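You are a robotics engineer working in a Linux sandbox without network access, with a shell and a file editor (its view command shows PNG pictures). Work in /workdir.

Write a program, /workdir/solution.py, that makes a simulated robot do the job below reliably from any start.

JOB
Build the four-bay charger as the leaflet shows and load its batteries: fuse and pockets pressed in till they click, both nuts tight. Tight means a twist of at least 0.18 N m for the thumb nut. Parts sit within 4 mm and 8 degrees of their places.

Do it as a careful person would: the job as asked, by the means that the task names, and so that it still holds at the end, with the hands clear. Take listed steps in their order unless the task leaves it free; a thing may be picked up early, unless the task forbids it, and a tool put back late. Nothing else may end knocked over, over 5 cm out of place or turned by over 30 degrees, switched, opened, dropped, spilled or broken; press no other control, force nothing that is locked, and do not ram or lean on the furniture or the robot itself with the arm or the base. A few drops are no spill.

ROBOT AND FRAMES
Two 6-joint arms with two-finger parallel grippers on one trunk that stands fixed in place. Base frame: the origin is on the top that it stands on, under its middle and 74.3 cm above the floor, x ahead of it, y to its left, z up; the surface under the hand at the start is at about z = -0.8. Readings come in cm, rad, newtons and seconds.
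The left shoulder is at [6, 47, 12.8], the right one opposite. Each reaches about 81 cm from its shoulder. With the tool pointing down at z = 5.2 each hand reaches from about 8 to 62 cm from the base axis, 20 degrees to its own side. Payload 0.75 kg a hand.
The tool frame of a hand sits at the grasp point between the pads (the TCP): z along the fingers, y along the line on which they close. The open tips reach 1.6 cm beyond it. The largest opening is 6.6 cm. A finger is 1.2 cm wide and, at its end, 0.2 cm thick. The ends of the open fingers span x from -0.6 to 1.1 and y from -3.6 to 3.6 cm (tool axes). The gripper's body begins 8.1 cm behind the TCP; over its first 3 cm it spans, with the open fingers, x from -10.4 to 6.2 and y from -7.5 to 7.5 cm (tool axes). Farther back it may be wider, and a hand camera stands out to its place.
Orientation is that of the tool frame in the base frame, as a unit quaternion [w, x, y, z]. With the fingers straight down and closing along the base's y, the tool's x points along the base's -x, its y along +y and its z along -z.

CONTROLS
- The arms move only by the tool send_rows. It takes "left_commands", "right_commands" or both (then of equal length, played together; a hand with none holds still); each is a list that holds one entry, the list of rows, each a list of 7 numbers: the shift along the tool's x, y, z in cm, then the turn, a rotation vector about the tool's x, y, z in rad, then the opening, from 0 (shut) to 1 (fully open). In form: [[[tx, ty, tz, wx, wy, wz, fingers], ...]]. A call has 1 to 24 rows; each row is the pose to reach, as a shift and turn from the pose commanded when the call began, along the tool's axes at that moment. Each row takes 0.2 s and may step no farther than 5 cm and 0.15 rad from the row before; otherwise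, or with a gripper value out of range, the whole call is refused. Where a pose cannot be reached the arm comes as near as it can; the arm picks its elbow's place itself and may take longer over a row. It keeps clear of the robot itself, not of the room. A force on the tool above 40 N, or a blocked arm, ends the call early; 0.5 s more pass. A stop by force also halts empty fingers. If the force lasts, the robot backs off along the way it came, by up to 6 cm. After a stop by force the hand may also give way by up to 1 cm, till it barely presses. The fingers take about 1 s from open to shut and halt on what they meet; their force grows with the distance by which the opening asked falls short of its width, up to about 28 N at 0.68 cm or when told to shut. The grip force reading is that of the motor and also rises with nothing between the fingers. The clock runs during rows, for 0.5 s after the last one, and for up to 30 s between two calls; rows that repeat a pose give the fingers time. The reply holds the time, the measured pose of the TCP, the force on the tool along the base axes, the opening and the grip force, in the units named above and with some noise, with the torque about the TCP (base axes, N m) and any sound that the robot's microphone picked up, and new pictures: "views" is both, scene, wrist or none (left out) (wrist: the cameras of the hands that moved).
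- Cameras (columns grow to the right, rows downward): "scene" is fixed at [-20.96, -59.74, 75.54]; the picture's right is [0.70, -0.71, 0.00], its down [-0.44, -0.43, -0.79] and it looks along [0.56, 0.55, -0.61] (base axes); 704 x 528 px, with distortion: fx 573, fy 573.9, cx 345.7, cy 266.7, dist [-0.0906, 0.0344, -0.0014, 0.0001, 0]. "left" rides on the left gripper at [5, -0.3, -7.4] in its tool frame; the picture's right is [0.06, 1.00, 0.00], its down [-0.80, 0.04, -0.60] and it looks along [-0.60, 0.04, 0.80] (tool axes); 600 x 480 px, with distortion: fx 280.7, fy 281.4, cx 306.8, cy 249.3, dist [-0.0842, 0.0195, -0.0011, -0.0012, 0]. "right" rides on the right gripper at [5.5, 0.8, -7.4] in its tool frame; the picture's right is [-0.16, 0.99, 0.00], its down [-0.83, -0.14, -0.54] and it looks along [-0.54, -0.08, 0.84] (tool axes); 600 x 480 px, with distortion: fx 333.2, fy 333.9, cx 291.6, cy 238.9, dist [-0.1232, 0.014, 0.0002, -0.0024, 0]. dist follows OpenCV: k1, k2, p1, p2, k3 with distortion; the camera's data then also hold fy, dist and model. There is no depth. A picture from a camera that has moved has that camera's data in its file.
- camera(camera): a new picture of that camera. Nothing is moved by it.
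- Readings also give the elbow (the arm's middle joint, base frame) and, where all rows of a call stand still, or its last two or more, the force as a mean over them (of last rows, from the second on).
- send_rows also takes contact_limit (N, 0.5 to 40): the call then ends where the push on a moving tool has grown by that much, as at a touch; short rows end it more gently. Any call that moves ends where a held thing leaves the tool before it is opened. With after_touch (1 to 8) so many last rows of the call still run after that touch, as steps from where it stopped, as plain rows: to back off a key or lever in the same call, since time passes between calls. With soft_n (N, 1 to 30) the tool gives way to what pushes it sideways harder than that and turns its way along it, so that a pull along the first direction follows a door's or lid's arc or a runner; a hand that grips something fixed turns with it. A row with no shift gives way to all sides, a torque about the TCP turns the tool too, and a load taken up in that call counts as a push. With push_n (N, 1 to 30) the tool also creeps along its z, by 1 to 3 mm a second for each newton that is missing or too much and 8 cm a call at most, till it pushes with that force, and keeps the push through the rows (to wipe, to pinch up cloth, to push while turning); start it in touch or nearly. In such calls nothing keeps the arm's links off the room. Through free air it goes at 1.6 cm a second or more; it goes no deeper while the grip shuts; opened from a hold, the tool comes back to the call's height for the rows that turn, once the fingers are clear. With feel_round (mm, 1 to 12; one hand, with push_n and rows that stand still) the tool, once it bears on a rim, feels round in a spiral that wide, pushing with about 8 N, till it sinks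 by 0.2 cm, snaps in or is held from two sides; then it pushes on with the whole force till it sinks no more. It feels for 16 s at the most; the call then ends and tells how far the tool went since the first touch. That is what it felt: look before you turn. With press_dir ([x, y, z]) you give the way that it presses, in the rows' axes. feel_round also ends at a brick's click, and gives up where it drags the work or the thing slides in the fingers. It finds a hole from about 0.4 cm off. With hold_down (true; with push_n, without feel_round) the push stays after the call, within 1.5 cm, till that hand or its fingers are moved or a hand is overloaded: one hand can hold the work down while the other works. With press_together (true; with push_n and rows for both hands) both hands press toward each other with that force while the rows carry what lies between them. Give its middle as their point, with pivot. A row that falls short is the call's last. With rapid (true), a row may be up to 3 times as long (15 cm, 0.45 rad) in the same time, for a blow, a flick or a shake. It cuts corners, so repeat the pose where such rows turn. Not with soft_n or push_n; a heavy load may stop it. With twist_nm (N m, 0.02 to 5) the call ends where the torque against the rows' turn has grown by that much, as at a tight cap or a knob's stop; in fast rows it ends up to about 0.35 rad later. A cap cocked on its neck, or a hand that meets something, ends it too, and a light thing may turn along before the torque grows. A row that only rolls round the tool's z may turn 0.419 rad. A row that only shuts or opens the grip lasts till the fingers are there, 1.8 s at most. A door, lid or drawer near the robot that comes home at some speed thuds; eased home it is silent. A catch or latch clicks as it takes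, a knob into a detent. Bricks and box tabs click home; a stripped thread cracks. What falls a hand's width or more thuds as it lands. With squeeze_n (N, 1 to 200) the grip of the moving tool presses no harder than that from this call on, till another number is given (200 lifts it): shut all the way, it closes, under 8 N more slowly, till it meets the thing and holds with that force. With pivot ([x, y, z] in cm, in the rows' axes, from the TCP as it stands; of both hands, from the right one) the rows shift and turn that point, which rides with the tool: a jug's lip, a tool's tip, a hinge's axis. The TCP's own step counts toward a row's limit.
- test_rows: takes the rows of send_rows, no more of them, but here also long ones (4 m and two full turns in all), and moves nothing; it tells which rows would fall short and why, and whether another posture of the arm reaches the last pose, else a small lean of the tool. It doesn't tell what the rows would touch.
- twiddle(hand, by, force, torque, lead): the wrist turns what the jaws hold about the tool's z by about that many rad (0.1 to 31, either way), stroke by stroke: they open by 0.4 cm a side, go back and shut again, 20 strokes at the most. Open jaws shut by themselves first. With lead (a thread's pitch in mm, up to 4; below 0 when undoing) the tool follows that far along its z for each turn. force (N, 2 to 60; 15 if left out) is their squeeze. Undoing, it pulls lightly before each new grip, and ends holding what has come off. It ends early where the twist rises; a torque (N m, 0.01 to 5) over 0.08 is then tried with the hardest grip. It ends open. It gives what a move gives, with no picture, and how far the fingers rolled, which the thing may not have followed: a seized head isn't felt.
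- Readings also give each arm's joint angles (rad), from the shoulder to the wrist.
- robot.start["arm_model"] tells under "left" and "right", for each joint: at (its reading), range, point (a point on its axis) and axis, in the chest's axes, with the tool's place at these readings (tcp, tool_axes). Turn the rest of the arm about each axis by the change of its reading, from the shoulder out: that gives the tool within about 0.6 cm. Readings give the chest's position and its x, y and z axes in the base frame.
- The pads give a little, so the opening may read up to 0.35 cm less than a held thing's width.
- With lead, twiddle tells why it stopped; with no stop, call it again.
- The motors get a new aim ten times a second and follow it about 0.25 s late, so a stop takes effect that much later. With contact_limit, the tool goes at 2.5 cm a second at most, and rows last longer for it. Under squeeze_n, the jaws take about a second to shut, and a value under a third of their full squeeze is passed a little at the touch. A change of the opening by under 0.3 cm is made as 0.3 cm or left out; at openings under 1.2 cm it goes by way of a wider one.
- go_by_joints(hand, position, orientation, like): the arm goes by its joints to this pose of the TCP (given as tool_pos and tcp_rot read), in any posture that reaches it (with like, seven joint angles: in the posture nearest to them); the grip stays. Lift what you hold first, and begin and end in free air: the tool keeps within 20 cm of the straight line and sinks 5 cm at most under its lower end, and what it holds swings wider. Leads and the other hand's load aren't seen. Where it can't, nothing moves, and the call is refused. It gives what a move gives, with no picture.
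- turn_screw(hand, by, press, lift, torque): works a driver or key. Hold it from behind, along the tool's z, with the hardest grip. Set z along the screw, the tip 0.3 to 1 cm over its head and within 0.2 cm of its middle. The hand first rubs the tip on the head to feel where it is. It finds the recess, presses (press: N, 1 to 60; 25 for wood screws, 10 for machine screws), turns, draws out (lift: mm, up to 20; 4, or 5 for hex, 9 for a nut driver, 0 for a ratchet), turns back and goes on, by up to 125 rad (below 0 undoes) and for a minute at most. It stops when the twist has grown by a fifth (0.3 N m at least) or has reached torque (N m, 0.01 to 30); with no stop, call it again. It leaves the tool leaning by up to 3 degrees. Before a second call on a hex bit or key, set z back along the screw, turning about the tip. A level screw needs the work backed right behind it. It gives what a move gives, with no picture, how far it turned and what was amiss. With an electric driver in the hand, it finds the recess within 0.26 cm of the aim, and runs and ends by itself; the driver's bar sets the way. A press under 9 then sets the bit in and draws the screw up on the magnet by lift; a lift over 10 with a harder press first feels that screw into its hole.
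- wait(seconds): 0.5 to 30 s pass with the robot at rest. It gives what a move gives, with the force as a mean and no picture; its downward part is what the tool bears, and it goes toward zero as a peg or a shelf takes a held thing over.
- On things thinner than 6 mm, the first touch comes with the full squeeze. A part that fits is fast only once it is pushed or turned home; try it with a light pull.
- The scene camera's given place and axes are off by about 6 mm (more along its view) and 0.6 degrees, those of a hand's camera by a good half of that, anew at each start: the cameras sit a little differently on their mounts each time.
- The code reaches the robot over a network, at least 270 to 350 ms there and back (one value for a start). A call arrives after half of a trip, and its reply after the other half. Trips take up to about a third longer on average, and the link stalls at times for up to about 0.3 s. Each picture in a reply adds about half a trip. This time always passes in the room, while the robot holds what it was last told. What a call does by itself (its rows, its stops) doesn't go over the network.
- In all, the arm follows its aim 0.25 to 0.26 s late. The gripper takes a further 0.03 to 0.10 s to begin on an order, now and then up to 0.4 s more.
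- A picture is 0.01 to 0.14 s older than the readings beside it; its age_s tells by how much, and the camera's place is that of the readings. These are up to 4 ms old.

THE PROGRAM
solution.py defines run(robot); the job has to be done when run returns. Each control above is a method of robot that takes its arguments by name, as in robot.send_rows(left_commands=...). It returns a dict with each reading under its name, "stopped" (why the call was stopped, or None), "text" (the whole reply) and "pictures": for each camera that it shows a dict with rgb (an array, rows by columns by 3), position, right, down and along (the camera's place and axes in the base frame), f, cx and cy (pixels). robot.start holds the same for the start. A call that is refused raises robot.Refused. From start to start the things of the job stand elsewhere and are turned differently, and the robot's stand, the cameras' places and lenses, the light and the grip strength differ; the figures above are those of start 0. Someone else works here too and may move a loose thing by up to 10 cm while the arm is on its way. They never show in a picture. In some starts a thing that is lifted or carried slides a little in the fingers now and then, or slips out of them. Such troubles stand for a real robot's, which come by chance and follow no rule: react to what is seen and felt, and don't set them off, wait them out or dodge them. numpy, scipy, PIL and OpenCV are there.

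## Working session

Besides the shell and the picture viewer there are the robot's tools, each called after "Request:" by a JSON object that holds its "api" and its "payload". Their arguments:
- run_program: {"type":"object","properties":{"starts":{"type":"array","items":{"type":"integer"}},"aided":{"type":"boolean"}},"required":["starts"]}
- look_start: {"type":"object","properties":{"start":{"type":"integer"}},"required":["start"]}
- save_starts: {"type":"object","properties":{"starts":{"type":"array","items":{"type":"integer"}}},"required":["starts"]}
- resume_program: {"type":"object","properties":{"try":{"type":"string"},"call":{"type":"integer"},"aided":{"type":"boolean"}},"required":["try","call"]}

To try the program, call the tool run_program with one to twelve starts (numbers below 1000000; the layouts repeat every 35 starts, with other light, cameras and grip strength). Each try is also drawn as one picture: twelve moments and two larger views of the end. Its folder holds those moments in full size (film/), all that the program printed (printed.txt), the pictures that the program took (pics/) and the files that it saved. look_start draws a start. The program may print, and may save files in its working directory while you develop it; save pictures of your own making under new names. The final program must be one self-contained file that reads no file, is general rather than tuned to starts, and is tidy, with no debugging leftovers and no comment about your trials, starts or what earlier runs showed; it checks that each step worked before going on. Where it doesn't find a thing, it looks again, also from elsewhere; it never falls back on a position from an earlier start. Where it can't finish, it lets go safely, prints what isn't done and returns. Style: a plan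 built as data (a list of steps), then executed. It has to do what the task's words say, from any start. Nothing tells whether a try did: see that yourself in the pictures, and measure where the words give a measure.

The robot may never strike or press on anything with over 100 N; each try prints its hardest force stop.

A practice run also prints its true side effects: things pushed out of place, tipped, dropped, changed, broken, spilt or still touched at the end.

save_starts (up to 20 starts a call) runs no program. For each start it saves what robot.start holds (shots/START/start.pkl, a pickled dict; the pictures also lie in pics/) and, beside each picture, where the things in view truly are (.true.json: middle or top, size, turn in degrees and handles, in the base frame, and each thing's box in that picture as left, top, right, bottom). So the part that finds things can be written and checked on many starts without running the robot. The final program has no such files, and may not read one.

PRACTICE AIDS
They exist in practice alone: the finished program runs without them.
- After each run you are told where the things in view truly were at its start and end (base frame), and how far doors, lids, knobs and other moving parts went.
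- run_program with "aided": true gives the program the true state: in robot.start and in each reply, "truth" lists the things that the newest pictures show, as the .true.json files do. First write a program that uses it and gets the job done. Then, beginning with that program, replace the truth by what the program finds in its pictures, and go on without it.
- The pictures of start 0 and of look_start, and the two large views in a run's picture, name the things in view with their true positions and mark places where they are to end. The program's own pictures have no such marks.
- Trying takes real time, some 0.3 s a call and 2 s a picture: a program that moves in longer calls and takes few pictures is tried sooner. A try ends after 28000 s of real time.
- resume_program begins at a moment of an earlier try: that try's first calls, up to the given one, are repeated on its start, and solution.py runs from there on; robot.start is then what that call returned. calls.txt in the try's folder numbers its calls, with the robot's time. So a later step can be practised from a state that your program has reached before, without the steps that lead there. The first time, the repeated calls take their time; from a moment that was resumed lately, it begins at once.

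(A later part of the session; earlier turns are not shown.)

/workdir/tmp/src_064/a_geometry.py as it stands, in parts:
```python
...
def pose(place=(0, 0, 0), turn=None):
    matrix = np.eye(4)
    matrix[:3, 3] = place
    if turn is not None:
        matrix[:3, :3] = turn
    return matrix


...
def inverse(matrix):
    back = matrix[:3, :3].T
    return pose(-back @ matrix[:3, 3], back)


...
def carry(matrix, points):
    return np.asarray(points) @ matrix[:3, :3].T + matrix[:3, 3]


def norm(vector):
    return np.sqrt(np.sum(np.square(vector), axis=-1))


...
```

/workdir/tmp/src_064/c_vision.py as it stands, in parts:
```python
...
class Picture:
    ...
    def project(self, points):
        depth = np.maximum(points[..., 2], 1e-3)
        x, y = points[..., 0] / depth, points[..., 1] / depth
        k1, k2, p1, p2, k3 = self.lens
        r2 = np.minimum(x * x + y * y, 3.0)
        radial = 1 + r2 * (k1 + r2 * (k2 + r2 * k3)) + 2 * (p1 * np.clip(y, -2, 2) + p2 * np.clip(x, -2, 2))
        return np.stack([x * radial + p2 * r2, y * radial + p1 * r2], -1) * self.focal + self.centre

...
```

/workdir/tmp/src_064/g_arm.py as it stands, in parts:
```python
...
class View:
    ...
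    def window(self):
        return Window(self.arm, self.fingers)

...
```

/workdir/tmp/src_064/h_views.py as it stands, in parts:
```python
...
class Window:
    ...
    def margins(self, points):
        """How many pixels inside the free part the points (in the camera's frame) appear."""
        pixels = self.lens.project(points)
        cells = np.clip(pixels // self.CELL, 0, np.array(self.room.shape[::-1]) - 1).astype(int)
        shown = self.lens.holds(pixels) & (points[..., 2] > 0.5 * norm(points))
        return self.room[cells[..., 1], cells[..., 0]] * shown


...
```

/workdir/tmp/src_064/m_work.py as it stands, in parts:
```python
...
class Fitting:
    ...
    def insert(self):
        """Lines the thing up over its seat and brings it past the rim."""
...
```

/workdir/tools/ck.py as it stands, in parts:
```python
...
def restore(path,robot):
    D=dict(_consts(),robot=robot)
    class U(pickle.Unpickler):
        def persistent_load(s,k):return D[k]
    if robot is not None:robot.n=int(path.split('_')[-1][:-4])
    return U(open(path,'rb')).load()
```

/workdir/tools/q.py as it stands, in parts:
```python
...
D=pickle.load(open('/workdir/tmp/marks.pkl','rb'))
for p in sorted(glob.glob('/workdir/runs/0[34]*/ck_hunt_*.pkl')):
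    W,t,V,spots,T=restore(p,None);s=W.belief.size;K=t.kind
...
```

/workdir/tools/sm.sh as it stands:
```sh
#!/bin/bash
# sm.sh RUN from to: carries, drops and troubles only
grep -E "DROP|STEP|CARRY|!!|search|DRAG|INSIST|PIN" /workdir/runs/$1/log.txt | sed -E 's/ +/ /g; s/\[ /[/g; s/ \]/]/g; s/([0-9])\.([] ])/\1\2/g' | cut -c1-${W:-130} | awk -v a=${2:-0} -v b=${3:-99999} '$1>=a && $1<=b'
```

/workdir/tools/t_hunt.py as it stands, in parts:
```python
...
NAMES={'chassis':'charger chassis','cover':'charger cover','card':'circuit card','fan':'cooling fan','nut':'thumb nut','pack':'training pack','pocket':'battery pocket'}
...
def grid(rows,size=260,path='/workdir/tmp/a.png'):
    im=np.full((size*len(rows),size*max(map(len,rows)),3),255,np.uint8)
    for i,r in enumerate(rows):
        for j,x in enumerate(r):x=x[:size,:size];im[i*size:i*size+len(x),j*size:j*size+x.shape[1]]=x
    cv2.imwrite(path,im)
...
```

Request:
{"api": "run_program", "payload": {"starts": [99,100,101,102,103,104,140,141,142,143,144,145], "aided": true}}

```text
start 99: the program ran to its end; ended at 2861 s after 1370 calls; force stops 0; side effects: none; picture: runs/064_start99/film.png
truly, at the start (base frame, cm): charger chassis middle [25.8, 0.7, 3.0], turned -87.0 degrees; power supply middle [11.0, -17.9, 0.9], turned 118.0 degrees; circuit card middle [38.8, 7.1, 1.9], turned 89.0 degrees; circuit card middle [38.9, 3.3, 1.9], turned 91.0 degrees; circuit card middle [38.7, 1.2, 1.9], turned 92.0 degrees; circuit card middle [39.0, -4.1, 1.9], turned 91.0 degrees; cooling fan middle [38.8, -12.9, 1.2], turned -154.0 degrees; capacitor middle [0.7, -7.7, 1.0], turned -54.0 degrees; charger cover middle [35.7, 27.5, 3.2], turned -96.0 degrees; training pack middle [12.8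, -33.6, 3.6], turned 104.0 degrees; training pack middle [17.5, -32.4, 3.6], turned 104.0 degrees; training pack middle [22.1, -31.2, 3.6], turned 104.0 degrees; training pack middle [26.7, -30.1, 3.6], turned 104.0 degrees; fuse middle [41.3, -26.7, -0.4], turned -107.0 degrees; thumb nut middle [33.8, -26.4, 0.0], turned -85.0 degrees; thumb nut middle [9.4, 7.6, 0.0], turned -171.0 degrees
truly, at the end (base frame, cm): charger chassis middle [25.7, 0.9, 3.0], turned -87.0 degrees; charger cover middle [25.7, 0.9, 4.0], turned 93.0 degrees; training pack middle [21.1, -3.6, 9.7], turned -87.0 degrees; training pack middle [30.9, -3.1, 9.7], turned -87.0 degrees; training pack middle [30.2, 5.5, 9.7], turned -87.0 degrees; training pack middle [20.5, 4.9, 9.7], turned -87.0 degrees; thumb nut middle [26.2, -8.2, 6.3], turned 75.0 degrees; thumb nut middle [25.1, 10.0, 6.3], turned -2.0 degrees; battery pocket middle [20.6, 4.8, 6.4], turned 94.0 degrees; battery pocket middle [21.1, -3.7, 6.4], turned -87.0 degrees; battery pocket middle [30.8, -3.1, 6.4], turned 93.0 degrees; battery pocket middle [30.3, 5.4, 6.4], turned -87.0 degrees; knurled collar middle [37.4, -45.3, -0.2], turned 93.0 degrees; cross hub middle [23.6, -46.4, 0.1], turned -61.0 degrees; loading coil middle [43.7, -45.1, 1.6], turned 149.0 degrees; clamp disc middle [28.3, -58.5, -0.1], turned -94.0 degrees
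174 The card: it slipped in the fingers.
670 The nut: it slipped in the fingers.
DONE
cpu 355

start 100: the program ran to its end; ended at 2851 s after 1389 calls; force stops 0; side effects: none; picture: runs/064_start100/film.png
truly, at the start (base frame, cm): charger chassis middle [30.8, -7.5, 3.3], turned -97.0 degrees; power supply middle [25.4, -29.5, 1.2], turned 71.0 degrees; circuit card middle [45.0, 1.9, 2.2], turned 94.0 degrees; circuit card middle [45.2, -1.9, 2.2], turned 94.0 degrees; circuit card middle [46.1, -4.1, 2.2], turned -87.0 degrees; circuit card middle [45.8, -9.4, 2.2], turned 94.0 degrees; cooling fan middle [26.4, -52.0, 1.5], turned -2.0 degrees; capacitor middle [51.2, -38.4, 1.3], turned 11.0 degrees; charger cover middle [45.2, 16.8, 3.5], turned -99.0 degrees; training pack middle [24.5, -40.1, 3.9], turned 92.0 degrees; training pack middle [29.3, -39.9, 3.9], turned -87.0 degrees; training pack middle [34.1, -39.8, 3.9], turned 92.0 degrees; training pack middle [38.9, -39.6, 3.9], turned 92.0 degrees; fuse middle [45.1, -16.5, -0.1], turned -155.0 degrees; thumb nut middle [43.4, -33.1, 0.3], turned 80.0 degrees; thumb nut middle [18.5, -45.9, 0.3], turned -101.0 degrees
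truly, at the end (base frame, cm): charger chassis middle [30.5, -7.7, 3.3], turned -97.0 degrees; charger cover middle [30.5, -7.8, 4.3], turned -97.0 degrees; training pack middle [34.8, -12.7, 10.0], turned -97.0 degrees; training pack middle [35.9, -4.2, 10.0], turned -97.0 degrees; training pack middle [26.3, -2.9, 10.0], turned -97.0 degrees; training pack middle [25.1, -11.4, 10.0], turned -97.0 degrees; thumb nut middle [31.7, 1.4, 6.6], turned -51.0 degrees; thumb nut middle [29.3, -16.8, 6.6], turned -110.0 degrees; battery pocket middle [26.2, -2.9, 6.8], turned -97.0 degrees; battery pocket middle [34.8, -12.6, 6.8], turned 83.0 degrees; battery pocket middle [25.1, -11.4, 6.8], turned -98.0 degrees; battery pocket middle [35.9, -4.2, 6.8], turned -98.0 degrees; battery holder middle [31.7, -39.9, 0.6], turned 2.0 degrees; loading coil middle [43.4, -55.5, 2.0], turned 95.0 degrees; fuse holder middle [35.1, -28.8, 0.4], turned -122.0 degrees; cross hub middle [16.5, -56.2, 0.4], turned -58.0 degrees
148 The card: it slipped in the fingers.
572 The nut: it slipped in the fingers.
798 The nut: no grip brings it to its seat.
DONE
cpu 320

start 101: the program ran to its end; ended at 2981 s after 1428 calls; force stops 0; side effects: none; picture: runs/064_start101/film.png
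truly, at the start (base frame, cm): charger chassis middle [19.4, 2.4, 3.5], turned 2.0 degrees; power supply middle [18.1, -19.5, 1.4], turned -89.0 degrees; circuit card middle [43.6, 9.3, 2.4], turned 114.0 degrees; circuit card middle [45.1, 5.8, 2.4], turned 114.0 degrees; circuit card middle [46.6, 2.3, 2.4], turned 114.0 degrees; circuit card middle [48.1, -1.2, 2.4], turned 114.0 degrees; cooling fan middle [49.5, -22.1, 1.8], turned 162.0 degrees; capacitor middle [15.7, -10.3, 1.5], turned 92.0 degrees; charger cover middle [45.5, 37.5, 3.7], turned -7.0 degrees; training pack middle [29.8, -21.7, 4.2], turned 65.0 degrees; training pack middle [34.2, -23.7, 4.2], turned 65.0 degrees; training pack middle [38.6, -25.7, 4.2], turned 65.0 degrees; training pack middle [43.0, -27.8, 4.2], turned 65.0 degrees; fuse middle [36.1, 5.7, 0.1], turned 44.0 degrees; thumb nut middle [41.7, -7.6, 0.5], turned 125.0 degrees; thumb nut middle [26.4, -16.4, 0.5], turned 160.0 degrees
truly, at the end (base frame, cm): charger chassis middle [19.3, 1.9, 3.5], turned 2.0 degrees; charger cover middle [19.3, 1.8, 4.5], turned -178.0 degrees; training pack middle [14.8, 6.7, 10.3], turned 1.0 degrees; training pack middle [15.2, -3.3, 10.3], turned 2.0 degrees; training pack middle [23.4, 6.8, 10.3], turned 2.0 degrees; training pack middle [23.8, -3.1, 10.3], turned 2.0 degrees; thumb nut middle [10.0, 1.6, 6.9], turned -97.0 degrees; battery pocket middle [23.8, -3.0, 7.0], turned -178.0 degrees; battery pocket middle [15.2, -3.3, 7.0], turned -178.0 degrees; battery pocket middle [23.5, 6.9, 7.0], turned 2.0 degrees; battery pocket middle [14.9, 6.6, 7.0], turned 2.0 degrees; cross hub middle [32.0, -41.6, 0.6], turned -74.0 degrees; knurled collar middle [36.6, -49.1, 0.3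], turned 62.0 degrees; copper sleeve middle [31.3, -60.8, 2.2], turned -64.0 degrees; clamp disc middle [42.5, -52.9, 0.3], turned -114.0 degrees; loading coil middle [50.8, -42.4, 2.2], turned 151.0 degrees
220 The card: it slipped in the fingers.
375 The capacitor: it slipped in the fingers.
413 The capacitor: it is not where it was.
562 The fuse: it slipped in the fingers.
1206 The pocket: it is not where it was.
DONE
cpu 422

start 102: the program ran to its end; ended at 5589 s after 2466 calls; force stops 1, the hardest at 40 N; side effects: none; picture: runs/064_start102/film.png
truly, at the start (base frame, cm): charger chassis middle [19.8, -10.8, 3.5], turned 5.0 degrees; power supply middle [33.8, 8.5, 1.5], turned -123.0 degrees; circuit card middle [44.0, 0.9, 2.4], turned -97.0 degrees; circuit card middle [43.1, -1.3, 2.4], turned 80.0 degrees; circuit card middle [43.0, -6.1, 2.4], turned 82.0 degrees; circuit card middle [42.5, -9.6, 2.4], turned 82.0 degrees; cooling fan middle [11.8, -29.9, 1.8], turned -177.0 degrees; capacitor middle [51.0, -42.3, 1.5], turned -148.0 degrees; charger cover middle [47.9, 30.8, 3.6], turned 7.0 degrees; training pack middle [29.8, -34.5, 4.1], turned 93.0 degrees; training pack middle [34.3, -34.3, 4.1], turned 93.0 degrees; training pack middle [38.9, -34.1, 4.1], turned -85.0 degrees; training pack middle [43.4, -33.8, 4.1], turned -86.0 degrees; fuse middle [34.3, -12.4, 0.3], turned -50.0 degrees; thumb nut middle [34.8, -17.2, 0.6], turned 66.0 degrees; thumb nut middle [25.4, -22.8, 0.6], turned 110.0 degrees
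truly, at the end (base frame, cm): charger chassis middle [18.9, -9.6, 3.5], turned -5.0 degrees; charger cover middle [18.9, -9.6, 4.4], turned 175.0 degrees; training pack middle [15.3, -4.5, 9.8], turned -5.0 degrees; training pack middle [14.5, -13.7, 9.8], turned -5.0 degrees; training pack middle [23.3, -5.4, 9.8], turned -5.0 degrees; training pack middle [22.4, -14.6, 9.8], turned -6.0 degrees; thumb nut middle [27.5, -10.4, 6.6], turned -124.0 degrees; thumb nut middle [10.2, -8.9, 6.6], turned -83.0 degrees; battery pocket middle [14.5, -13.8, 6.7], turned 175.0 degrees; battery pocket middle [23.3, -5.3, 6.7], turned 175.0 degrees; battery pocket middle [15.3, -4.6, 6.7], turned -5.0 degrees; battery pocket middle [22.5, -14.5, 6.7], turned 174.0 degrees; loading coil middle [39.4, -49.2, 2.4], turned 140.0 degrees; cross hub middle [24.9, -51.2, 0.7], turned -74.0 degrees; battery holder middle [36.6, -34.2, 0.9], turned 3.0 degrees; knurled collar middle [28.6, -60.8, 0.5], turned 48.0 degrees
177 The card: it slipped in the fingers.
324 The card: it came down on the rim.
403 The card: something is in the way over its seat.
654 The card: it came down on the rim.
REVIEW at step 2 the card could not be fitted
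782 The card: something is in the way over its seat.
833 The card: it came down on the rim.
860 The card: something is in the way over its seat.
GAVE UP at step 2 the card could not be fitted
943 The power supply: it slipped in the fingers.
1192 The cover: the right arm was held up on its way (stopped in row 5 (right hand): the force on the tool passed its limit at 40 N (the readings are from after the stop); the commanded pose is now the measured one).
1200 The cover: it slipped in the fingers.
1563 The pocket: it slipped in the fingers.
1681 The pocket: no grip brings it to its seat.
REVIEW at step 11 the pocket could not be fitted
1944 The pocket: the fingers came down on something.
2029 The pocket: no grip brings it to its seat.
2080 The pocket: it slipped in the fingers.
2349 The pack: it slipped in the fingers.
2420 The pack: it came down on the rim.
DONE
cpu 774

start 103: the program ran to its end; ended at 2989 s after 1389 calls; force stops 0; side effects: none; picture: runs/064_start103/film.png
truly, at the start (base frame, cm): charger chassis middle [19.2, 7.5, 2.8], turned -158.0 degrees; power supply middle [32.9, -10.7, 0.9], turned -1.0 degrees; circuit card middle [43.8, 12.5, 1.8], turned 73.0 degrees; circuit card middle [42.8, 9.2, 1.8], turned -108.0 degrees; circuit card middle [41.8, 5.9, 1.8], turned 73.0 degrees; circuit card middle [40.8, 2.6, 1.8], turned 73.0 degrees; cooling fan middle [45.6, -9.3, 1.2], turned 51.0 degrees; capacitor middle [42.5, -33.5, 1.0], turned -124.0 degrees; charger cover middle [48.0, 46.1, 3.0], turned 26.0 degrees; training pack middle [20.4, -21.1, 3.4], turned 91.0 degrees; training pack middle [24.8, -21.2, 3.4], turned 89.0 degrees; training pack middle [29.2, -21.4, 3.4], turned 89.0 degrees; training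 pack middle [33.6, -21.5, 3.4], turned 89.0 degrees; fuse middle [11.4, -15.1, -0.3], turned 141.0 degrees; thumb nut middle [51.0, -10.5, 0.1], turned 129.0 degrees; thumb nut middle [32.6, -28.5, 0.1], turned 134.0 degrees
truly, at the end (base frame, cm): charger chassis middle [19.1, 7.7, 2.8], turned -157.0 degrees; charger cover middle [19.2, 7.6, 3.7], turned -157.0 degrees; training pack middle [24.6, 5.1, 9.0], turned -157.0 degrees; training pack middle [17.4, 2.0, 9.0], turned -157.0 degrees; training pack middle [21.0, 13.2, 9.0], turned -157.0 degrees; training pack middle [13.8, 10.2, 9.0], turned -157.0 degrees; thumb nut middle [11.4, 4.3, 5.9], turned -58.0 degrees; thumb nut middle [26.8, 11.0, 5.9], turned -173.0 degrees; battery pocket middle [24.6, 5.0, 6.0], turned -157.0 degrees; battery pocket middle [17.4, 1.9, 6.0], turned -157.0 degrees; battery pocket middle [13.8, 10.2, 6.0], turned -157.0 degrees; battery pocket middle [21.0, 13.3, 6.0], turned -157.0 degrees; knurled collar middle [30.4, -48.1, 0.0], turned 70.0 degrees; insulator middle [38.0, -50.6, 0.2], turned -106.0 degrees; cross hub middle [23.3, -47.0, 0.2], turned -149.0 degrees; clamp disc middle [33.6, -55.9, 0.0], turned -85.0 degrees
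154 The card: it slipped in the fingers.
292 The card: no grip brings it to its seat.
394 The capacitor: it slipped in the fingers.
1263 The pack: send_rows was refused (row 6 steps farther than a row can; nothing moved).
DONE
cpu 307

start 104: the program ran to its end; ended at 4958 s after 2152 calls; force stops 0; side effects: none; picture: runs/064_start104/film.png
truly, at the start (base frame, cm): charger chassis middle [28.7, -3.8, 3.4], turned -92.0 degrees; power supply middle [11.3, -16.6, 1.2], turned 172.0 degrees; circuit card middle [43.2, 10.4, 2.2], turned 94.0 degrees; circuit card middle [43.5, 6.6, 2.2], turned 94.0 degrees; circuit card middle [44.3, 1.4, 2.2], turned 92.0 degrees; circuit card middle [44.0, -1.1, 2.2], turned 94.0 degrees; cooling fan middle [50.5, -30.0, 1.6], turned 167.0 degrees; capacitor middle [17.0, -5.9, 1.3], turned -80.0 degrees; charger cover middle [43.0, 27.5, 3.5], turned -170.0 degrees; training pack middle [29.4, -37.5, 4.0], turned 103.0 degrees; training pack middle [34.1, -36.2, 4.0], turned 105.0 degrees; training pack middle [38.9, -35.0, 4.0], turned 105.0 degrees; training pack middle [43.6, -33.7, 4.0], turned 105.0 degrees; fuse middle [33.1, -24.4, -0.1], turned 86.0 degrees; thumb nut middle [35.9, -19.5, 0.3], turned 79.0 degrees; thumb nut middle [12.2, -24.7, 0.3], turned -91.0 degrees
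truly, at the end (base frame, cm): charger chassis middle [28.5, -3.9, 3.4], turned -92.0 degrees; charger cover middle [28.5, -3.9, 4.4], turned -92.0 degrees; training pack middle [33.7, 0.3, 10.2], turned -92.0 degrees; training pack middle [23.7, 0.5, 10.2], turned -92.0 degrees; training pack middle [33.3, -8.5, 10.2], turned -93.0 degrees; training pack middle [23.3, -8.1, 10.2], turned -92.0 degrees; thumb nut middle [28.2, -13.3, 6.8], turned 0.0 degrees; thumb nut middle [28.9, 5.4, 6.8], turned 156.0 degrees; battery pocket middle [33.6, 0.3, 6.9], turned -92.0 degrees; battery pocket middle [33.3, -8.5, 6.9], turned 88.0 degrees; battery pocket middle [23.3, -8.1, 6.9], turned 88.0 degrees; battery pocket middle [23.7, 0.6, 6.9], turned 88.0 degrees; battery holder middle [36.5, -35.6, 0.6], turned 15.0 degrees; knurled collar middle [34.5, -55.7, 0.1], turned 98.0 degrees; loading coil middle [43.0, -57.2, 1.8], turned 80.0 degrees; cross hub middle [25.3, -58.0, 0.4], turned -71.0 degrees
283 The capacitor: it slipped in the fingers.
410 The capacitor: no grip brings it to its seat.
517 The capacitor: it is not where it was.
826 The capacitor: no grip brings it to its seat.
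847 The capacitor: it is not where it was.
REVIEW at step 5 the capacitor could not be fitted
937 The capacitor: it is not to be found.
1113 The capacitor: it is not where it was.
1233 The capacitor: no grip brings it to its seat.
GAVE UP at step 5 the capacitor could not be fitted
1364 The cover: it slipped in the fingers.
1735 The pocket: the left arm does not get there.
1752 The pocket: something is in the way where it was to stand.
DONE
cpu 1173

start 140: the program ran to its end; ended at 3367 s after 1653 calls; force stops 0; side effects: none; picture: runs/064_start140/film.png
truly, at the start (base frame, cm): charger chassis middle [29.0, 18.4, 2.9], turned -86.0 degrees; power supply middle [20.7, -16.5, 0.9], turned 172.0 degrees; circuit card middle [46.1, 21.4, 1.8], turned 87.0 degrees; circuit card middle [45.9, 17.7, 1.8], turned 87.0 degrees; circuit card middle [45.6, 14.1, 1.8], turned -92.0 degrees; circuit card middle [45.3, 11.9, 1.8], turned 88.0 degrees; cooling fan middle [17.2, 4.0, 1.2], turned 64.0 degrees; capacitor middle [6.4, 6.5, 1.0], turned 129.0 degrees; charger cover middle [43.5, 46.3, 3.1], turned -81.0 degrees; training pack middle [30.6, -9.8, 3.5], turned 82.0 degrees; training pack middle [35.3, -10.4, 3.5], turned -100.0 degrees; training pack middle [39.9, -11.1, 3.5], turned 82.0 degrees; training pack middle [44.5, -11.7, 3.5], turned 82.0 degrees; fuse middle [46.9, 29.2, -0.4], turned -12.0 degrees; thumb nut middle [62.5, -6.7, 0.0], turned -23.0 degrees; thumb nut middle [55.0, -7.4, 0.0], turned -76.0 degrees
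truly, at the end (base frame, cm): charger chassis middle [28.9, 18.5, 2.9], turned -86.0 degrees; charger cover middle [28.9, 18.4, 3.9], turned -86.0 degrees; training pack middle [33.3, 22.9, 9.4], turned -86.0 degrees; training pack middle [23.8, 22.1, 9.4], turned -86.0 degrees; training pack middle [34.0, 14.6, 9.4], turned -85.0 degrees; training pack middle [24.4, 13.8, 9.4], turned -86.0 degrees; thumb nut middle [29.6, 9.5, 6.2], turned -156.0 degrees; thumb nut middle [28.2, 27.4, 6.2], turned 157.0 degrees; battery pocket middle [34.0, 14.6, 6.3], turned 94.0 degrees; battery pocket middle [24.4, 13.9, 6.3], turned 95.0 degrees; battery pocket middle [33.3, 22.9, 6.3], turned -85.0 degrees; battery pocket middle [23.8, 22.2, 6.3], turned -86.0 degrees; copper sleeve middle [30.6, -39.0, 1.7], turned -35.0 degrees; clamp disc middle [38.4, -44.8, -0.1], turned -40.0 degrees; knurled collar middle [39.9, -35.2, -0.1], turned 91.0 degrees; cross hub middle [24.4, -34.2, 0.0], turned -137.0 degrees
113 The card: it slipped in the fingers.
475 The capacitor: it slipped in the fingers.
613 The fuse: it slipped in the fingers.
1203 The pocket: it slipped in the fingers.
DONE
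cpu 435

start 141: the program ran to its end; ended at 3143 s after 1495 calls; force stops 0; side effects: none; picture: runs/064_start141/film.png
truly, at the start (base frame, cm): charger chassis middle [33.6, 3.1, 3.3], turned -79.0 degrees; power supply middle [51.1, -36.1, 1.2], turned -12.0 degrees; circuit card middle [45.5, 16.1, 2.1], turned 98.0 degrees; circuit card middle [46.1, 12.4, 2.1], turned 98.0 degrees; circuit card middle [46.6, 8.6, 2.1], turned 98.0 degrees; circuit card middle [47.1, 4.9, 2.1], turned 98.0 degrees; cooling fan middle [26.0, -17.2, 1.5], turned -87.0 degrees; capacitor middle [15.0, -17.9, 1.3], turned -157.0 degrees; charger cover middle [39.3, 40.7, 3.5], turned -5.0 degrees; training pack middle [31.7, -24.9, 3.9], turned -99.0 degrees; training pack middle [36.5, -25.6, 3.9], turned 81.0 degrees; training pack middle [41.3, -26.4, 3.9], turned 81.0 degrees; training pack middle [46.0, -27.2, 3.9], turned 81.0 degrees; thumb nut middle [57.0, -18.2, 0.3], turned 61.0 degrees; thumb nut middle [55.6, -22.2, 0.3], turned -111.0 degrees; battery pocket middle [19.8, 23.0, 0.6], turned -118.0 degrees
truly, at the end (base frame, cm): charger chassis middle [33.3, 2.9, 3.3], turned -80.0 degrees; charger cover middle [33.3, 3.0, 4.3], turned -80.0 degrees; training pack middle [27.7, 6.3, 10.0], turned -80.0 degrees; training pack middle [37.5, 8.1, 10.0], turned -80.0 degrees; training pack middle [29.2, -2.1, 10.0], turned -80.0 degrees; training pack middle [39.0, -0.4, 10.0], turned -80.0 degrees; thumb nut middle [34.9, -6.2, 6.7], turned -27.0 degrees; thumb nut middle [31.7, 12.0, 6.7], turned -5.0 degrees; battery pocket middle [27.7, 6.4, 6.8], turned 100.0 degrees; battery pocket middle [38.9, -0.4, 6.8], turned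 100.0 degrees; battery pocket middle [29.2, -2.1, 6.8], turned 100.0 degrees; battery pocket middle [37.4, 8.1, 6.8], turned -80.0 degrees; cross hub middle [34.1, -44.1, 0.3], turned -67.0 degrees; loading coil middle [46.4, -41.3, 1.8], turned 48.0 degrees; clamp disc middle [34.4, -53.9, 0.1], turned -53.0 degrees; knurled collar middle [44.0, -48.2, 0.1], turned 147.0 degrees
350 The fuse: it slipped in the fingers.
469 The nut: it slipped in the fingers.
1113 The pack: it slipped in the fingers.
1358 The pack: no grip brings it to its seat.
1419 The pack: it slipped in the fingers.
DONE
cpu 560

start 142: the program ran to its end; ended at 6463 s after 2711 calls; force stops 0; side effects: none; picture: runs/064_start142/film.png
truly, at the start (base frame, cm): charger chassis middle [31.0, -2.5, 3.3], turned -85.0 degrees; power supply middle [28.4, 21.5, 1.4], turned 16.0 degrees; circuit card middle [46.3, 6.1, 2.3], turned 110.0 degrees; circuit card middle [47.4, 2.9, 2.3], turned 110.0 degrees; circuit card middle [48.6, -0.3, 2.3], turned 110.0 degrees; circuit card middle [49.8, -3.5, 2.3], turned 110.0 degrees; cooling fan middle [48.2, -23.1, 1.7], turned -13.0 degrees; capacitor middle [55.3, -30.3, 1.5], turned 131.0 degrees; charger cover middle [44.5, 20.0, 3.5], turned -88.0 degrees; training pack middle [23.0, -38.0, 3.9], turned 52.0 degrees; training pack middle [26.4, -40.7, 3.9], turned 52.0 degrees; training pack middle [29.8, -43.4, 3.9], turned 52.0 degrees; training pack middle [33.2, -46.1, 3.9], turned 52.0 degrees; fuse middle [32.5, -18.0, 0.2], turned -31.0 degrees; thumb nut middle [19.8, -7.8, 0.6], turned -159.0 degrees; thumb nut middle [41.1, -47.4, 0.6], turned 138.0 degrees
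truly, at the end (base frame, cm): charger chassis middle [30.9, -2.6, 3.3], turned -87.0 degrees; charger cover middle [30.9, -2.6, 4.2], turned -87.0 degrees; training pack middle [26.7, -6.7, 9.4], turned -86.0 degrees; training pack middle [35.1, 1.6, 9.4], turned -88.0 degrees; training pack middle [26.3, 1.1, 9.4], turned -86.0 degrees; training pack middle [35.6, -6.2, 9.4], turned -87.0 degrees; thumb nut middle [30.4, 5.7, 6.3], turned -174.0 degrees; thumb nut middle [31.4, -10.9, 6.3], turned 65.0 degrees; battery pocket middle [35.5, -6.2, 6.4], turned 93.0 degrees; battery pocket middle [26.7, -6.7, 6.4], turned -87.0 degrees; battery pocket middle [26.2, 1.0, 6.4], turned 93.0 degrees; battery pocket middle [35.1, 1.5, 6.4], turned 93.0 degrees; battery holder middle [28.1, -42.1, 0.9], turned -38.0 degrees; cross hub middle [21.8, -54.6, 0.8], turned -105.0 degrees; knurled collar middle [39.8, -58.8, 0.5], turned 125.0 degrees; copper sleeve middle [30.0, -65.1, 2.6], turned -106.0 degrees
110 The card: it slipped in the fingers.
259 The card: it came down on the rim.
375 The card: it slipped in the fingers.
501 The card: it is not to be found.
1462 The card: it is not where it was.
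REVIEW at step 3 the card could not be fitted
1548 The card: it is not to be found.
GAVE UP at step 3 the card could not be fitted
2040 The nut: it slipped in the fingers.
DONE
cpu 1286

start 143: the program ran to its end; ended at 2397 s after 1167 calls; force stops 0; side effects: none; picture: runs/064_start143/film.png
truly, at the start (base frame, cm): charger chassis middle [32.5, 6.0, 3.6], turned -89.0 degrees; circuit card middle [49.7, 13.4, 2.5], turned 93.0 degrees; circuit card middle [49.9, 9.5, 2.5], turned 93.0 degrees; circuit card middle [50.8, 4.1, 2.5], turned 87.0 degrees; circuit card middle [50.3, 1.8, 2.5], turned 93.0 degrees; cooling fan middle [30.6, 24.7, 1.8], turned 13.0 degrees; capacitor middle [27.9, -15.1, 1.6], turned -35.0 degrees; charger cover middle [43.5, 36.8, 3.8], turned -86.0 degrees; training pack middle [39.9, -22.5, 4.3], turned 86.0 degrees; training pack middle [44.8, -22.9, 4.3], turned 86.0 degrees; training pack middle [49.8, -23.2, 4.3], turned 86.0 degrees; training pack middle [54.7, -23.5, 4.3], turned 85.0 degrees; thumb nut middle [42.0, 20.7, 0.5], turned -35.0 degrees; thumb nut middle [13.5, 2.6, 0.5], turned -57.0 degrees; battery pocket middle [24.4, 26.2, 0.9], turned 65.0 degrees; battery pocket middle [25.5, 42.7, 0.9], turned 52.0 degrees
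truly, at the end (base frame, cm): charger chassis middle [32.4, 6.0, 3.6], turned -90.0 degrees; charger cover middle [32.4, 6.0, 4.7], turned -89.0 degrees; training pack middle [37.5, 10.5, 10.6], turned -89.0 degrees; training pack middle [27.4, 10.4, 10.6], turned -90.0 degrees; training pack middle [37.6, 1.7, 10.6], turned -90.0 degrees; training pack middle [27.5, 1.5, 10.6], turned -90.0 degrees; thumb nut middle [32.3, 15.5, 7.1], turned -108.0 degrees; thumb nut middle [32.5, -3.5, 7.1], turned 174.0 degrees; battery pocket middle [27.3, 10.3, 7.2], turned 90.0 degrees; battery pocket middle [37.4, 10.4, 7.2], turned 91.0 degrees; battery pocket middle [37.5, 1.6, 7.2], turned 90.0 degrees; battery pocket middle [27.4, 1.5, 7.2], turned -90.0 degrees; knurled collar middle [32.2, -43.3, 0.3], turned 74.0 degrees; copper sleeve middle [24.3, -52.7, 2.2], turned -126.0 degrees; clamp disc middle [39.5, -53.9, 0.4], turned -73.0 degrees; loading coil middle [45.6, -35.7, 2.1], turned 139.0 degrees
944 The pocket: it slipped in the fingers.
DONE
cpu 240

start 144: the program ran to its end; ended at 4020 s after 1810 calls; force stops 0; side effects: none; picture: runs/064_start144/film.png
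truly, at the start (base frame, cm): charger chassis middle [25.2, 0.7, 2.8], turned 84.0 degrees; power supply middle [3.2, 27.4, 0.8], turned -136.0 degrees; circuit card middle [43.8, 3.6, 1.7], turned 101.0 degrees; circuit card middle [44.5, 1.5, 1.7], turned 99.0 degrees; circuit card middle [45.2, -3.4, 1.7], turned 101.0 degrees; circuit card middle [45.9, -6.9, 1.7], turned 101.0 degrees; cooling fan middle [40.5, -16.9, 1.1], turned 58.0 degrees; capacitor middle [54.2, -20.8, 0.9], turned -153.0 degrees; charger cover middle [38.4, 27.1, 2.9], turned -116.0 degrees; training pack middle [26.3, -31.9, 3.4], turned -91.0 degrees; training pack middle [30.9, -31.8, 3.4], turned 91.0 degrees; training pack middle [35.4, -31.7, 3.4], turned 91.0 degrees; training pack middle [40.0, -31.6, 3.4], turned 91.0 degrees; fuse middle [26.1, -16.7, -0.4], turned -152.0 degrees; thumb nut middle [37.2, -10.3, -0.1], turned 106.0 degrees; thumb nut middle [20.1, -18.7, -0.1], turned 137.0 degrees
truly, at the end (base frame, cm): charger chassis middle [24.9, 0.9, 2.8], turned 85.0 degrees; charger cover middle [24.9, 0.9, 3.7], turned 84.0 degrees; training pack middle [20.0, -2.7, 9.1], turned 85.0 degrees; training pack middle [29.2, -3.5, 9.1], turned 84.0 degrees; training pack middle [20.7, 5.3, 9.1], turned 85.0 degrees; training pack middle [30.1, 4.5, 9.1], turned 84.0 degrees; thumb nut middle [25.7, 9.6, 5.9], turned -99.0 degrees; thumb nut middle [24.1, -7.8, 5.9], turned -53.0 degrees; battery pocket middle [30.0, 4.5, 6.1], turned 85.0 degrees; battery pocket middle [20.7, 5.4, 6.1], turned -96.0 degrees; battery pocket middle [29.2, -3.6, 6.1], turned -96.0 degrees; battery pocket middle [19.9, -2.7, 6.1], turned 84.0 degrees; loading coil middle [38.4, -45.4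, 1.6], turned 38.0 degrees; knurled collar middle [35.2, -52.3, -0.2], turned 80.0 degrees; cross hub middle [20.6, -48.8, 0.0], turned -49.0 degrees; battery holder middle [33.1, -31.7, 0.2], turned 1.0 degrees
192 The card: it is not to be found.
291 The power supply: it slipped in the fingers.
379 The capacitor: it slipped in the fingers.
453 The capacitor: no grip brings it to its seat.
REVIEW at step 5 the capacitor could not be fitted
GAVE UP at step 5 the capacitor could not be fitted
807 The fan: it slipped in the fingers.
DONE
cpu 654

start 145: the program ran to its end; ended at 2784 s after 1391 calls; force stops 0; side effects: none; picture: runs/064_start145/film.png
truly, at the start (base frame, cm): charger chassis middle [29.7, -0.2, 3.1], turned -86.0 degrees; power supply middle [12.8, 5.3, 1.2], turned 87.0 degrees; circuit card middle [48.5, 11.1, 2.1], turned 69.0 degrees; circuit card middle [47.2, 7.9, 2.1], turned 69.0 degrees; circuit card middle [45.9, 4.6, 2.1], turned 69.0 degrees; circuit card middle [44.6, 1.3, 2.1], turned 69.0 degrees; cooling fan middle [16.2, -22.2, 1.5], turned 8.0 degrees; capacitor middle [57.6, -22.5, 1.2], turned -20.0 degrees; charger cover middle [47.6, 38.6, 3.3], turned -149.0 degrees; training pack middle [29.2, -35.3, 3.7], turned 114.0 degrees; training pack middle [33.3, -33.5, 3.7], turned 114.0 degrees; training pack middle [37.3, -31.6, 3.7], turned 114.0 degrees; training pack middle [41.4, -29.8, 3.7], turned 114.0 degrees; fuse middle [22.6, -31.1, 0.0], turned -98.0 degrees; thumb nut middle [13.2, -2.0, 0.3], turned 148.0 degrees; thumb nut middle [46.2, -22.6, 0.3], turned -83.0 degrees
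truly, at the end (base frame, cm): charger chassis middle [29.1, -0.4, 3.1], turned -88.0 degrees; charger cover middle [29.1, -0.5, 4.1], turned 92.0 degrees; training pack middle [24.4, 3.4, 9.4], turned -88.0 degrees; training pack middle [33.5, 3.7, 9.4], turned -89.0 degrees; training pack middle [33.8, -4.4, 9.4], turned -88.0 degrees; training pack middle [24.6, -4.6, 9.4], turned -88.0 degrees; thumb nut middle [28.8, 8.1, 6.2], turned 60.0 degrees; thumb nut middle [29.4, -9.0, 6.2], turned -63.0 degrees; battery pocket middle [24.6, -4.7, 6.4], turned -88.0 degrees; battery pocket middle [24.4, 3.3, 6.4], turned -88.0 degrees; battery pocket middle [33.8, -4.3, 6.4], turned 92.0 degrees; battery pocket middle [33.5, 3.6, 6.4], turned -88.0 degrees; knurled collar middle [38.7, -39.8, 0.2], turned 32.0 degrees; cross hub middle [22.9, -44.4, 0.4], turned -93.0 degrees; copper sleeve middle [29.5, -58.7, 2.3], turned -31.0 degrees; clamp disc middle [37.8, -53.8, 0.2], turned -61.0 degrees
237 The power supply: it slipped in the fingers.
329 The power supply: it is not where it was.
555 The nut: it is not where it was.
1019 The pocket: it slipped in the fingers.
1301 The pack: it slipped in the fingers.
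DONE
cpu 335
```

```bash
cd /workdir/tools; for s in 99 100 101 102 103 104 140 141 142 143 144 145; do echo -n "$s: dev drops $(grep -c DROP ../runs/064_start$s/log.txt) slips $(grep -c '!!.*slipped' ../runs/064_start$s/log.txt); "; done; echo; W=170 ./sm.sh 064_start102 160 880; echo; W=170 ./sm.sh 064_start104 260 860 | uniq -f1
```

```text
99: dev drops 3 slips 3; 100: dev drops 2 slips 2; 101: dev drops 3 slips 3; 102: dev drops 6 slips 6; 103: dev drops 2 slips 2; 104: dev drops 2 slips 2; 140: dev drops 5 slips 5; 141: dev drops 6 slips 6; 142: dev drops 3 slips 3; 143: dev drops 1 slips 1; 144: dev drops 3 slips 3; 145: dev drops 2 slips 4; 
 160 STEP 2
 160 CARRY card right final from [42 -6] tilt 7 7 w0.79 cost 3.3
 174 DROP card [20 -14 6]
 177 !! The card: it slipped in the fingers.
 297 search 0.62 [19 -14 2] [0.9 0 0.4] T[-6 1 -2] t68 | 0.62 [19 -14 2] [0.9 0 0.4] T[-6 1 -2] t68
 297 CARRY card right final from [44 1] tilt 16 15 w0.79 cost 4.1
 324 !! The card: it came down on the rim.
 344 CARRY card right final from [35 -44] tilt 19 15 w0.66 cost 1.9
 372 !! The card: it came down on the rim.
 393 CARRY card right final from [34 -44] tilt 19 16 w0.66 cost 6.4
 403 !! The card: something is in the way over its seat.
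 425 CARRY card right via [21 -32] from [34 -44] tilt 19 13 w0.66 cost 9.2
 438 CARRY card right final from [21 -32] tilt 0 0 w0.79 cost 2.9
 456 !! The card: something is in the way over its seat.
 477 CARRY card right final from [33 -44] tilt 19 3 w0.66 cost 6.2
 485 !! The card: something is in the way over its seat.
 506 CARRY card right final from [33 -44] tilt 19 7 w0.66 cost 6.3
 515 !! The card: something is in the way over its seat.
 536 CARRY card right via [23 -28] from [33 -44] tilt 19 10 w0.66 cost 9.1
 551 CARRY card right final from [23 -28] tilt 7 7 w0.79 cost 2.9
 571 !! The card: something is in the way over its seat.
 592 CARRY card right via [23 -33] from [33 -44] tilt 19 14 w0.66 cost 12.1
 607 CARRY card right final from [23 -33] tilt 7 7 w0.79 cost 3.0
 654 !! The card: it came down on the rim.
 765 search 
 765 search 0.56 [21 5 2] [-0 0 1] T[-5 1 -2] t0 | 0.22 [42 -9 2] [0 -0 1] 
 765 search 
 765 !! REVIEWED [('card', array([-3.5, 173.7, 71.7, 19.7, 88.5, 19.4])), ('card', 'lost'), ('pocket', array([-1.4, -3.9, -0.2, -0.2, -0.4, 0.7])), ('nut', array([0.2, -1
 765 CARRY card right final from [21 5] tilt 0 0 w0.79 cost 3.2
 782 !! The card: something is in the way over its seat.
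 804 CARRY card right final from [33 -44] tilt 19 11 w0.66 cost 1.9
 833 !! The card: it came down on the rim.
 852 CARRY card right final from [33 -44] tilt 19 12 w0.66 cost 6.4
 860 !! The card: something is in the way over its seat.
 880 CARRY card right via [20 -29] from [33 -44] tilt 19 15 w0.66 cost 9.3

 267 STEP 5
 267 CARRY capacitor right final from [16 -6] tilt 1 0 w2.12 cost 3.1
 280 DROP capacitor [29 -8 13]
 283 !! The capacitor: it slipped in the fingers.
 410 search 0.44 [29 -6 2] [0.9 0.2 -0.3] T[-4 0 2] t107 | 0.43 [29 -6 2] [0.9 -0.4 -0.3] T[-4 -1 2] t107
 410 !! The capacitor: no grip brings it to its seat.
 514 search 0.48 [29 -6 2] [0.2 0.9 -0.3] T[-5 0 3] t107 | 0.47 [29 -6 2] [0.3 0.9 -0.3] T[-5 0 3] t107
 514 CARRY capacitor right via [18 -21] from [31 -6] tilt 18 29 w2.24 cost 16.3
 517 !! The capacitor: it is not where it was.
 634 search 0.48 [29 -6 2] [0.6 -0.8 -0.3] T[-4 -1 3] t107 | 0.46 [29 -6 2] [-0.9 -0.2 0.3] T[-4 -1 2] t107
 634 CARRY capacitor right via [22 -26] from [31 -7] tilt 18 24 w2.12 cost 12.9
 638 !! The capacitor: it is not where it was.
 753 search 0.47 [29 -6 2] [0.7 -0.7 -0.3] T[-5 -1 3] t107 | 0.44 [29 -6 2] [0.1 -1 -0.3] T[-5 -1 3] t107
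 753 DRAG
 788 search 0.49 [29 -6 2] [1 0.1 -0.3] T[-5 0 4] t107 | 0.48 [29 -6 2] [0.9 0.4 -0.3] T[-5 0 4] t107
 788 CARRY capacitor right via [20 -21] from [31 -6] tilt 15 25 w2.12 cost 11.3
 792 !! The capacitor: it is not where it was.
 826 search 0.53 [29 -6 2] [-0.9 0.5 -0] T[-4 1 3] t107 | 0.50 [29 -6 2] [1 -0 0.3] T[-4 0 4] t107
 826 !! The capacitor: no grip brings it to its seat.
 843 search 0.49 [29 -6 2] [0.9 0.1 -0.3] T[-4 0 3] t107 | 0.40 [29 -6 2] [0.8 0.5 -0.3] T[-4 0 3] t107
 843 CARRY capacitor right via [23 -28] from [31 -6] tilt 11 8 w2.12 cost 12.5
 847 !! The capacitor: it is not where it was.
```

```bash
cd /workdir/tools; W=170 ./sm.sh 064_start142 100 1000; echo; W=170 ./sm.sh 064_start144 180 800 | uniq -f1
```

```text
 107 DROP card [35 2 7]
 110 !! The card: it slipped in the fingers.
 214 search 0.71 [30 2 2] [1 0 0] T[-2 0 -2] t89 | 0.70 [30 2 2] [1 0 0] T[-2 0 -2] t89
 214 CARRY card right via [25 -22] from [29 4] tilt 1 0 w4.35 cost 19.9
 236 CARRY card right final from [25 -22] tilt 45 45 w4.35 cost 13.0
 259 !! The card: it came down on the rim.
 281 CARRY card right final from [32 -44] tilt 20 43 w4.22 cost 4.0
 302 STEP 1
 302 CARRY card right final from [50 -4] tilt 15 15 w0.76 cost 4.3
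 332 STEP 2
 332 CARRY card right final from [48 -0] tilt 22 22 w0.76 cost 4.7
 361 STEP 3
 361 CARRY card right final from [47 3] tilt 22 22 w0.76 cost 4.9
 372 DROP card [27 -5 8]
 375 !! The card: it slipped in the fingers.
 501 search 0.33 [46 6 1] [-0.2 -0.1 1] | 0.31 [47 3 2] [0 0 1] 
 501 !! The card: it is not to be found.
 606 search 0.28 [49 -4 2] [-0 0 1] | 0.28 [44 9 2] [0 -0 1] 
 606 !! The card: it is not to be found.
 716 search 0.30 [14 58 2] [-0.3 0.6 -0.7] | 0.29 [15 58 2] [0.2 -0.3 -0.9] 
 716 !! The card: it is not to be found.
 822 search 0.25 [49 -3 2] [0 -0 1] | 0.24 [47 3 2] [0 -0 1] 
 822 !! The card: it is not to be found.
 930 search 0.29 [48 0 2] [-0 -0 1] | 0.29 [48 -0 2] [0 0 1] 
 930 !! The card: it is not to be found.

 192 STEP 3
 192 !! The card: it is not to be found.
 245 search 0.66 [44 2 2] [-0 0 1] T[-1 3 -1] t0 | 0.66 [44 2 2] [0 0 1] T[-1 3 -1] t0
 245 CARRY card left final from [44 2] tilt 15 15 w0.79 cost 4.1
 276 STEP 4
 276 CARRY power supply left final from [3 28] tilt 1 0 w3.95 cost 3.3
 288 DROP power supply [17 8 23]
 291 !! The power supply: it slipped in the fingers.
 307 search 0.53 [12 9 1] [0 1 -0] T[-2 1 0] t90 | 0.53 [12 9 1] [0 1 -0] T[-2 1 0] t90
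 307 CARRY power supply left via [11 22] from [14 9] tilt 45 45 w3.36 cost 13.3
 327 CARRY power supply left final from [11 23] tilt 68 22 w3.95 cost 6.3
 361 STEP 5
 361 CARRY capacitor right final from [54 -21] tilt 15 15 w1.98 cost 4.0
 376 DROP capacitor [23 8 12]
 379 !! The capacitor: it slipped in the fingers.
 453 search 0.59 [26 3 1] [-0.5 0.9 0.2] T[1 4 0] t103 | 0.58 [26 3 1] [1 -0.1 0.2] T[1 4 0] t103
 453 !! The capacitor: no grip brings it to its seat.
 471 search 0.51 [26 3 1] [0.8 0.6 -0.2] T[0 3 -1] t103 | 0.51 [26 3 1] [0.8 0.5 -0.2] T[0 2 0] t103
 471 !! The capacitor: no grip brings it to its seat.
 472 DRAG
 567 search 0.49 [26 3 1] [1 0 -0.2] T[-1 3 0] t103 | 0.48 [26 3 1] [-0.5 0.9 -0.2] T[-1 3 -1] t103
 567 !! The capacitor: no grip brings it to its seat.
 585 search 0.53 [26 3 1] [-0.6 0.8 -0.2] T[0 3 0] t103 | 0.52 [26 3 1] [-0.3 0.9 -0.2] T[0 3 0] t103
 585 !! The capacitor: no grip brings it to its seat.
 689 search 0.48 [26 3 1] [-0.5 0.9 0.1] T[0 2 1] t103 | 0.47 [26 3 1] [-1 0 -0.2] T[0 3 0] t103
 689 !! The capacitor: no grip brings it to its seat.
 774 search 
 774 !! REVIEWED [('capacitor', array([0.4, 0.3, 0.4, -0.1, -0.8, 9.4]))]
 774 !! The capacitor: no grip brings it to its seat.
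 791 search 0.54 [26 3 1] [-0.1 1 0.3] T[0 3 -2] t103 | 0.51 [26 3 1] [-0.9 -0.2 0.3] T[0 4 -2] t103
 791 !! The capacitor: no grip brings it to its seat.
 791 STEP 6
 791 CARRY fan right final from [41 -17] tilt 1 0 w3.95 cost 3.6
```

```bash
cd /workdir; ls -la --time-style=full-iso runs/064_start145/film.png runs/064_start142/film.png; cat > solution.py <<'E'
import os;os.environ['OMP_NUM_THREADS']='1'
import sys;sys.path.insert(0,'/workdir/tools')
import tr
def run(robot):robot.wait(seconds=0.5)
E
```

```text
-rw-r--r-- 1 agent agent 1360705 1970-01-01 00:00:00.000000000 +0000 runs/064_start142/film.png
-rw-r--r-- 1 agent agent 1470233 1970-01-01 00:00:00.000000000 +0000 runs/064_start145/film.png
```

Request:
{"api": "run_program", "payload": {"starts": [99], "aided": true}}

```text
start 99: the program ran to its end; ended at 1 s after 1 calls; force stops 0; side effects: none; picture: runs/065_start99/film.png
truly, at the start (base frame, cm): charger chassis middle [25.8, 0.7, 3.0], turned -87.0 degrees; power supply middle [11.0, -17.9, 0.9], turned 118.0 degrees; circuit card middle [38.8, 7.1, 1.9], turned 89.0 degrees; circuit card middle [38.9, 3.3, 1.9], turned 91.0 degrees; circuit card middle [38.7, 1.2, 1.9], turned 92.0 degrees; circuit card middle [39.0, -4.1, 1.9], turned 91.0 degrees; cooling fan middle [38.8, -12.9, 1.2], turned -154.0 degrees; capacitor middle [0.7, -7.7, 1.0], turned -54.0 degrees; charger cover middle [35.7, 27.5, 3.2], turned -96.0 degrees; training pack middle [12.8, -33.6, 3.6], turned 104.0 degrees; training pack middle [17.5, -32.4, 3.6], turned 104.0 degrees; training pack middle [22.1, -31.2, 3.6], turned 104.0 degrees; training pack middle [26.7, -30.1, 3.6], turned 104.0 degrees; fuse middle [41.3, -26.7, -0.4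], turned -107.0 degrees; thumb nut middle [33.8, -26.4, 0.0], turned -85.0 degrees; thumb nut middle [9.4, 7.6, 0.0], turned -171.0 degrees
truly, at the end (base frame, cm): charger chassis middle [25.8, 0.7, 3.0], turned -87.0 degrees; power supply middle [11.0, -17.9, 0.9], turned 118.0 degrees; circuit card middle [38.8, 7.1, 1.9], turned 89.0 degrees; circuit card middle [38.9, 3.3, 1.9], turned 91.0 degrees; circuit card middle [38.7, 1.2, 1.9], turned 92.0 degrees; circuit card middle [39.0, -4.1, 1.9], turned 91.0 degrees; cooling fan middle [38.8, -12.9, 1.2], turned -154.0 degrees; capacitor middle [0.7, -7.7, 1.0], turned -54.0 degrees; charger cover middle [35.7, 27.5, 3.2], turned -96.0 degrees; training pack middle [12.8, -33.6, 3.6], turned 104.0 degrees; training pack middle [17.5, -32.4, 3.6], turned 104.0 degrees; training pack middle [22.1, -31.2, 3.6], turned 104.0 degrees; training pack middle [26.7, -30.1, 3.6], turned 104.0 degrees; fuse middle [41.3, -26.7, -0.4], turned -107.0 degrees; thumb nut middle [33.8, -26.4, 0.0], turned -85.0 degrees; thumb nut middle [9.4, 7.6, 0.0], turned -171.0 degrees
```

```bash
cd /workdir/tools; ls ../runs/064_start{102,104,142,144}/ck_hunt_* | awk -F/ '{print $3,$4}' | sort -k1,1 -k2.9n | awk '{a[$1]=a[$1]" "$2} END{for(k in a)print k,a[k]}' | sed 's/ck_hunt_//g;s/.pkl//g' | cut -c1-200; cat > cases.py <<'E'
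from t_hunt import *
def case(run,n):
    return restore('/workdir/runs/%s/ck_hunt_%d.pkl'%(run,n),None)
def hunts(run):return sorted(int(p.split('_')[-1][:-4]) for p in glob.glob('/workdir/runs/%s/ck_hunt_*.pkl'%run))
def crops(V,p,half=6,n=5,size=260):
    ims=[];h=size/2
    for v in sorted(V,key=lambda v:norm(v.pose[:3,3]-p)):
        q=carry(inverse(v.pose),p);c=v.picture.project(q);k=h/(half*300/q[2])
        if v.window.margins(q)>20:ims.append(cv2.warpAffine(np.ascontiguousarray(v.picture.raw[...,::-1]).astype(np.uint8),np.array([[k,0,h-k*c[0]],[0,k,h-k*c[1]]]),(size,size),flags=cv2.INTER_CUBIC))
    return ims[:n]
E
cat > /tmp/t.py <<'E'
from cases import *
rows=[]
for run,n,p in(('064_start102',177,(19,-14,2)),('064_start104',283,(29,-6,2)),('064_start142',375,(30,-5,2)),('064_start144',379,(26,3,1))):
    n=min(h for h in hunts(run) if h>n);W,t,V,spots,T=case(run,n)
    print(run,n,{(tuple(x['centre']),x.get('tilt')) for x in T if x['name']==NAMES.get(t.kind.name,t.kind.name)})
    rows.append(crops(V,np.array(p,float),7,5,300))
grid(rows,300)
E
OMP_NUM_THREADS=1 python3 - < /tmp/t.py
```

```text
064_start104  1010 1027 1081 1096 1110 1146 1204 1219 1233 1379 319 378 394 410 425 484 499 514 547 603 617 634 669 723 737 753 788 826 843 995
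064_start142  1010 1027 1068 1123 1139 1156 1174 1231 1248 1265 1282 1338 1354 1371 1388 142 1443 1460 1603 1620 1637 1690 1708 1723 1780 1796 1813 198 2073 214 408 468 485 501 517 576 592 606 622 683
064_start144  245 307 399 453 471 506 567 585 600 656 673 689 774 791 841
064_start102  1216 1595 1650 1665 1681 1700 1745 1762 1780 1865 2044 211 2114 2366 267 282 297 765 978
064_start102 211 {((19.3, -14.2, 2.6), 68), ((17.1, -14.6, 2.6), 8), ((14.2, -14.8, 2.6), 0), ((44.0, 0.8, 2.4), 0)}
064_start104 319 {((29.3, -6.1, 1.8), 107)}
064_start142 408 {((27.7, -3.0, 2.5), 8), ((27.2, 2.8, 2.5), 0), ((27.5, -0.2, 2.5), 0), ((29.1, -4.0, 2.7), 92)}
064_start144 399 {((25.6, 2.9, 1.2), 103)}
```

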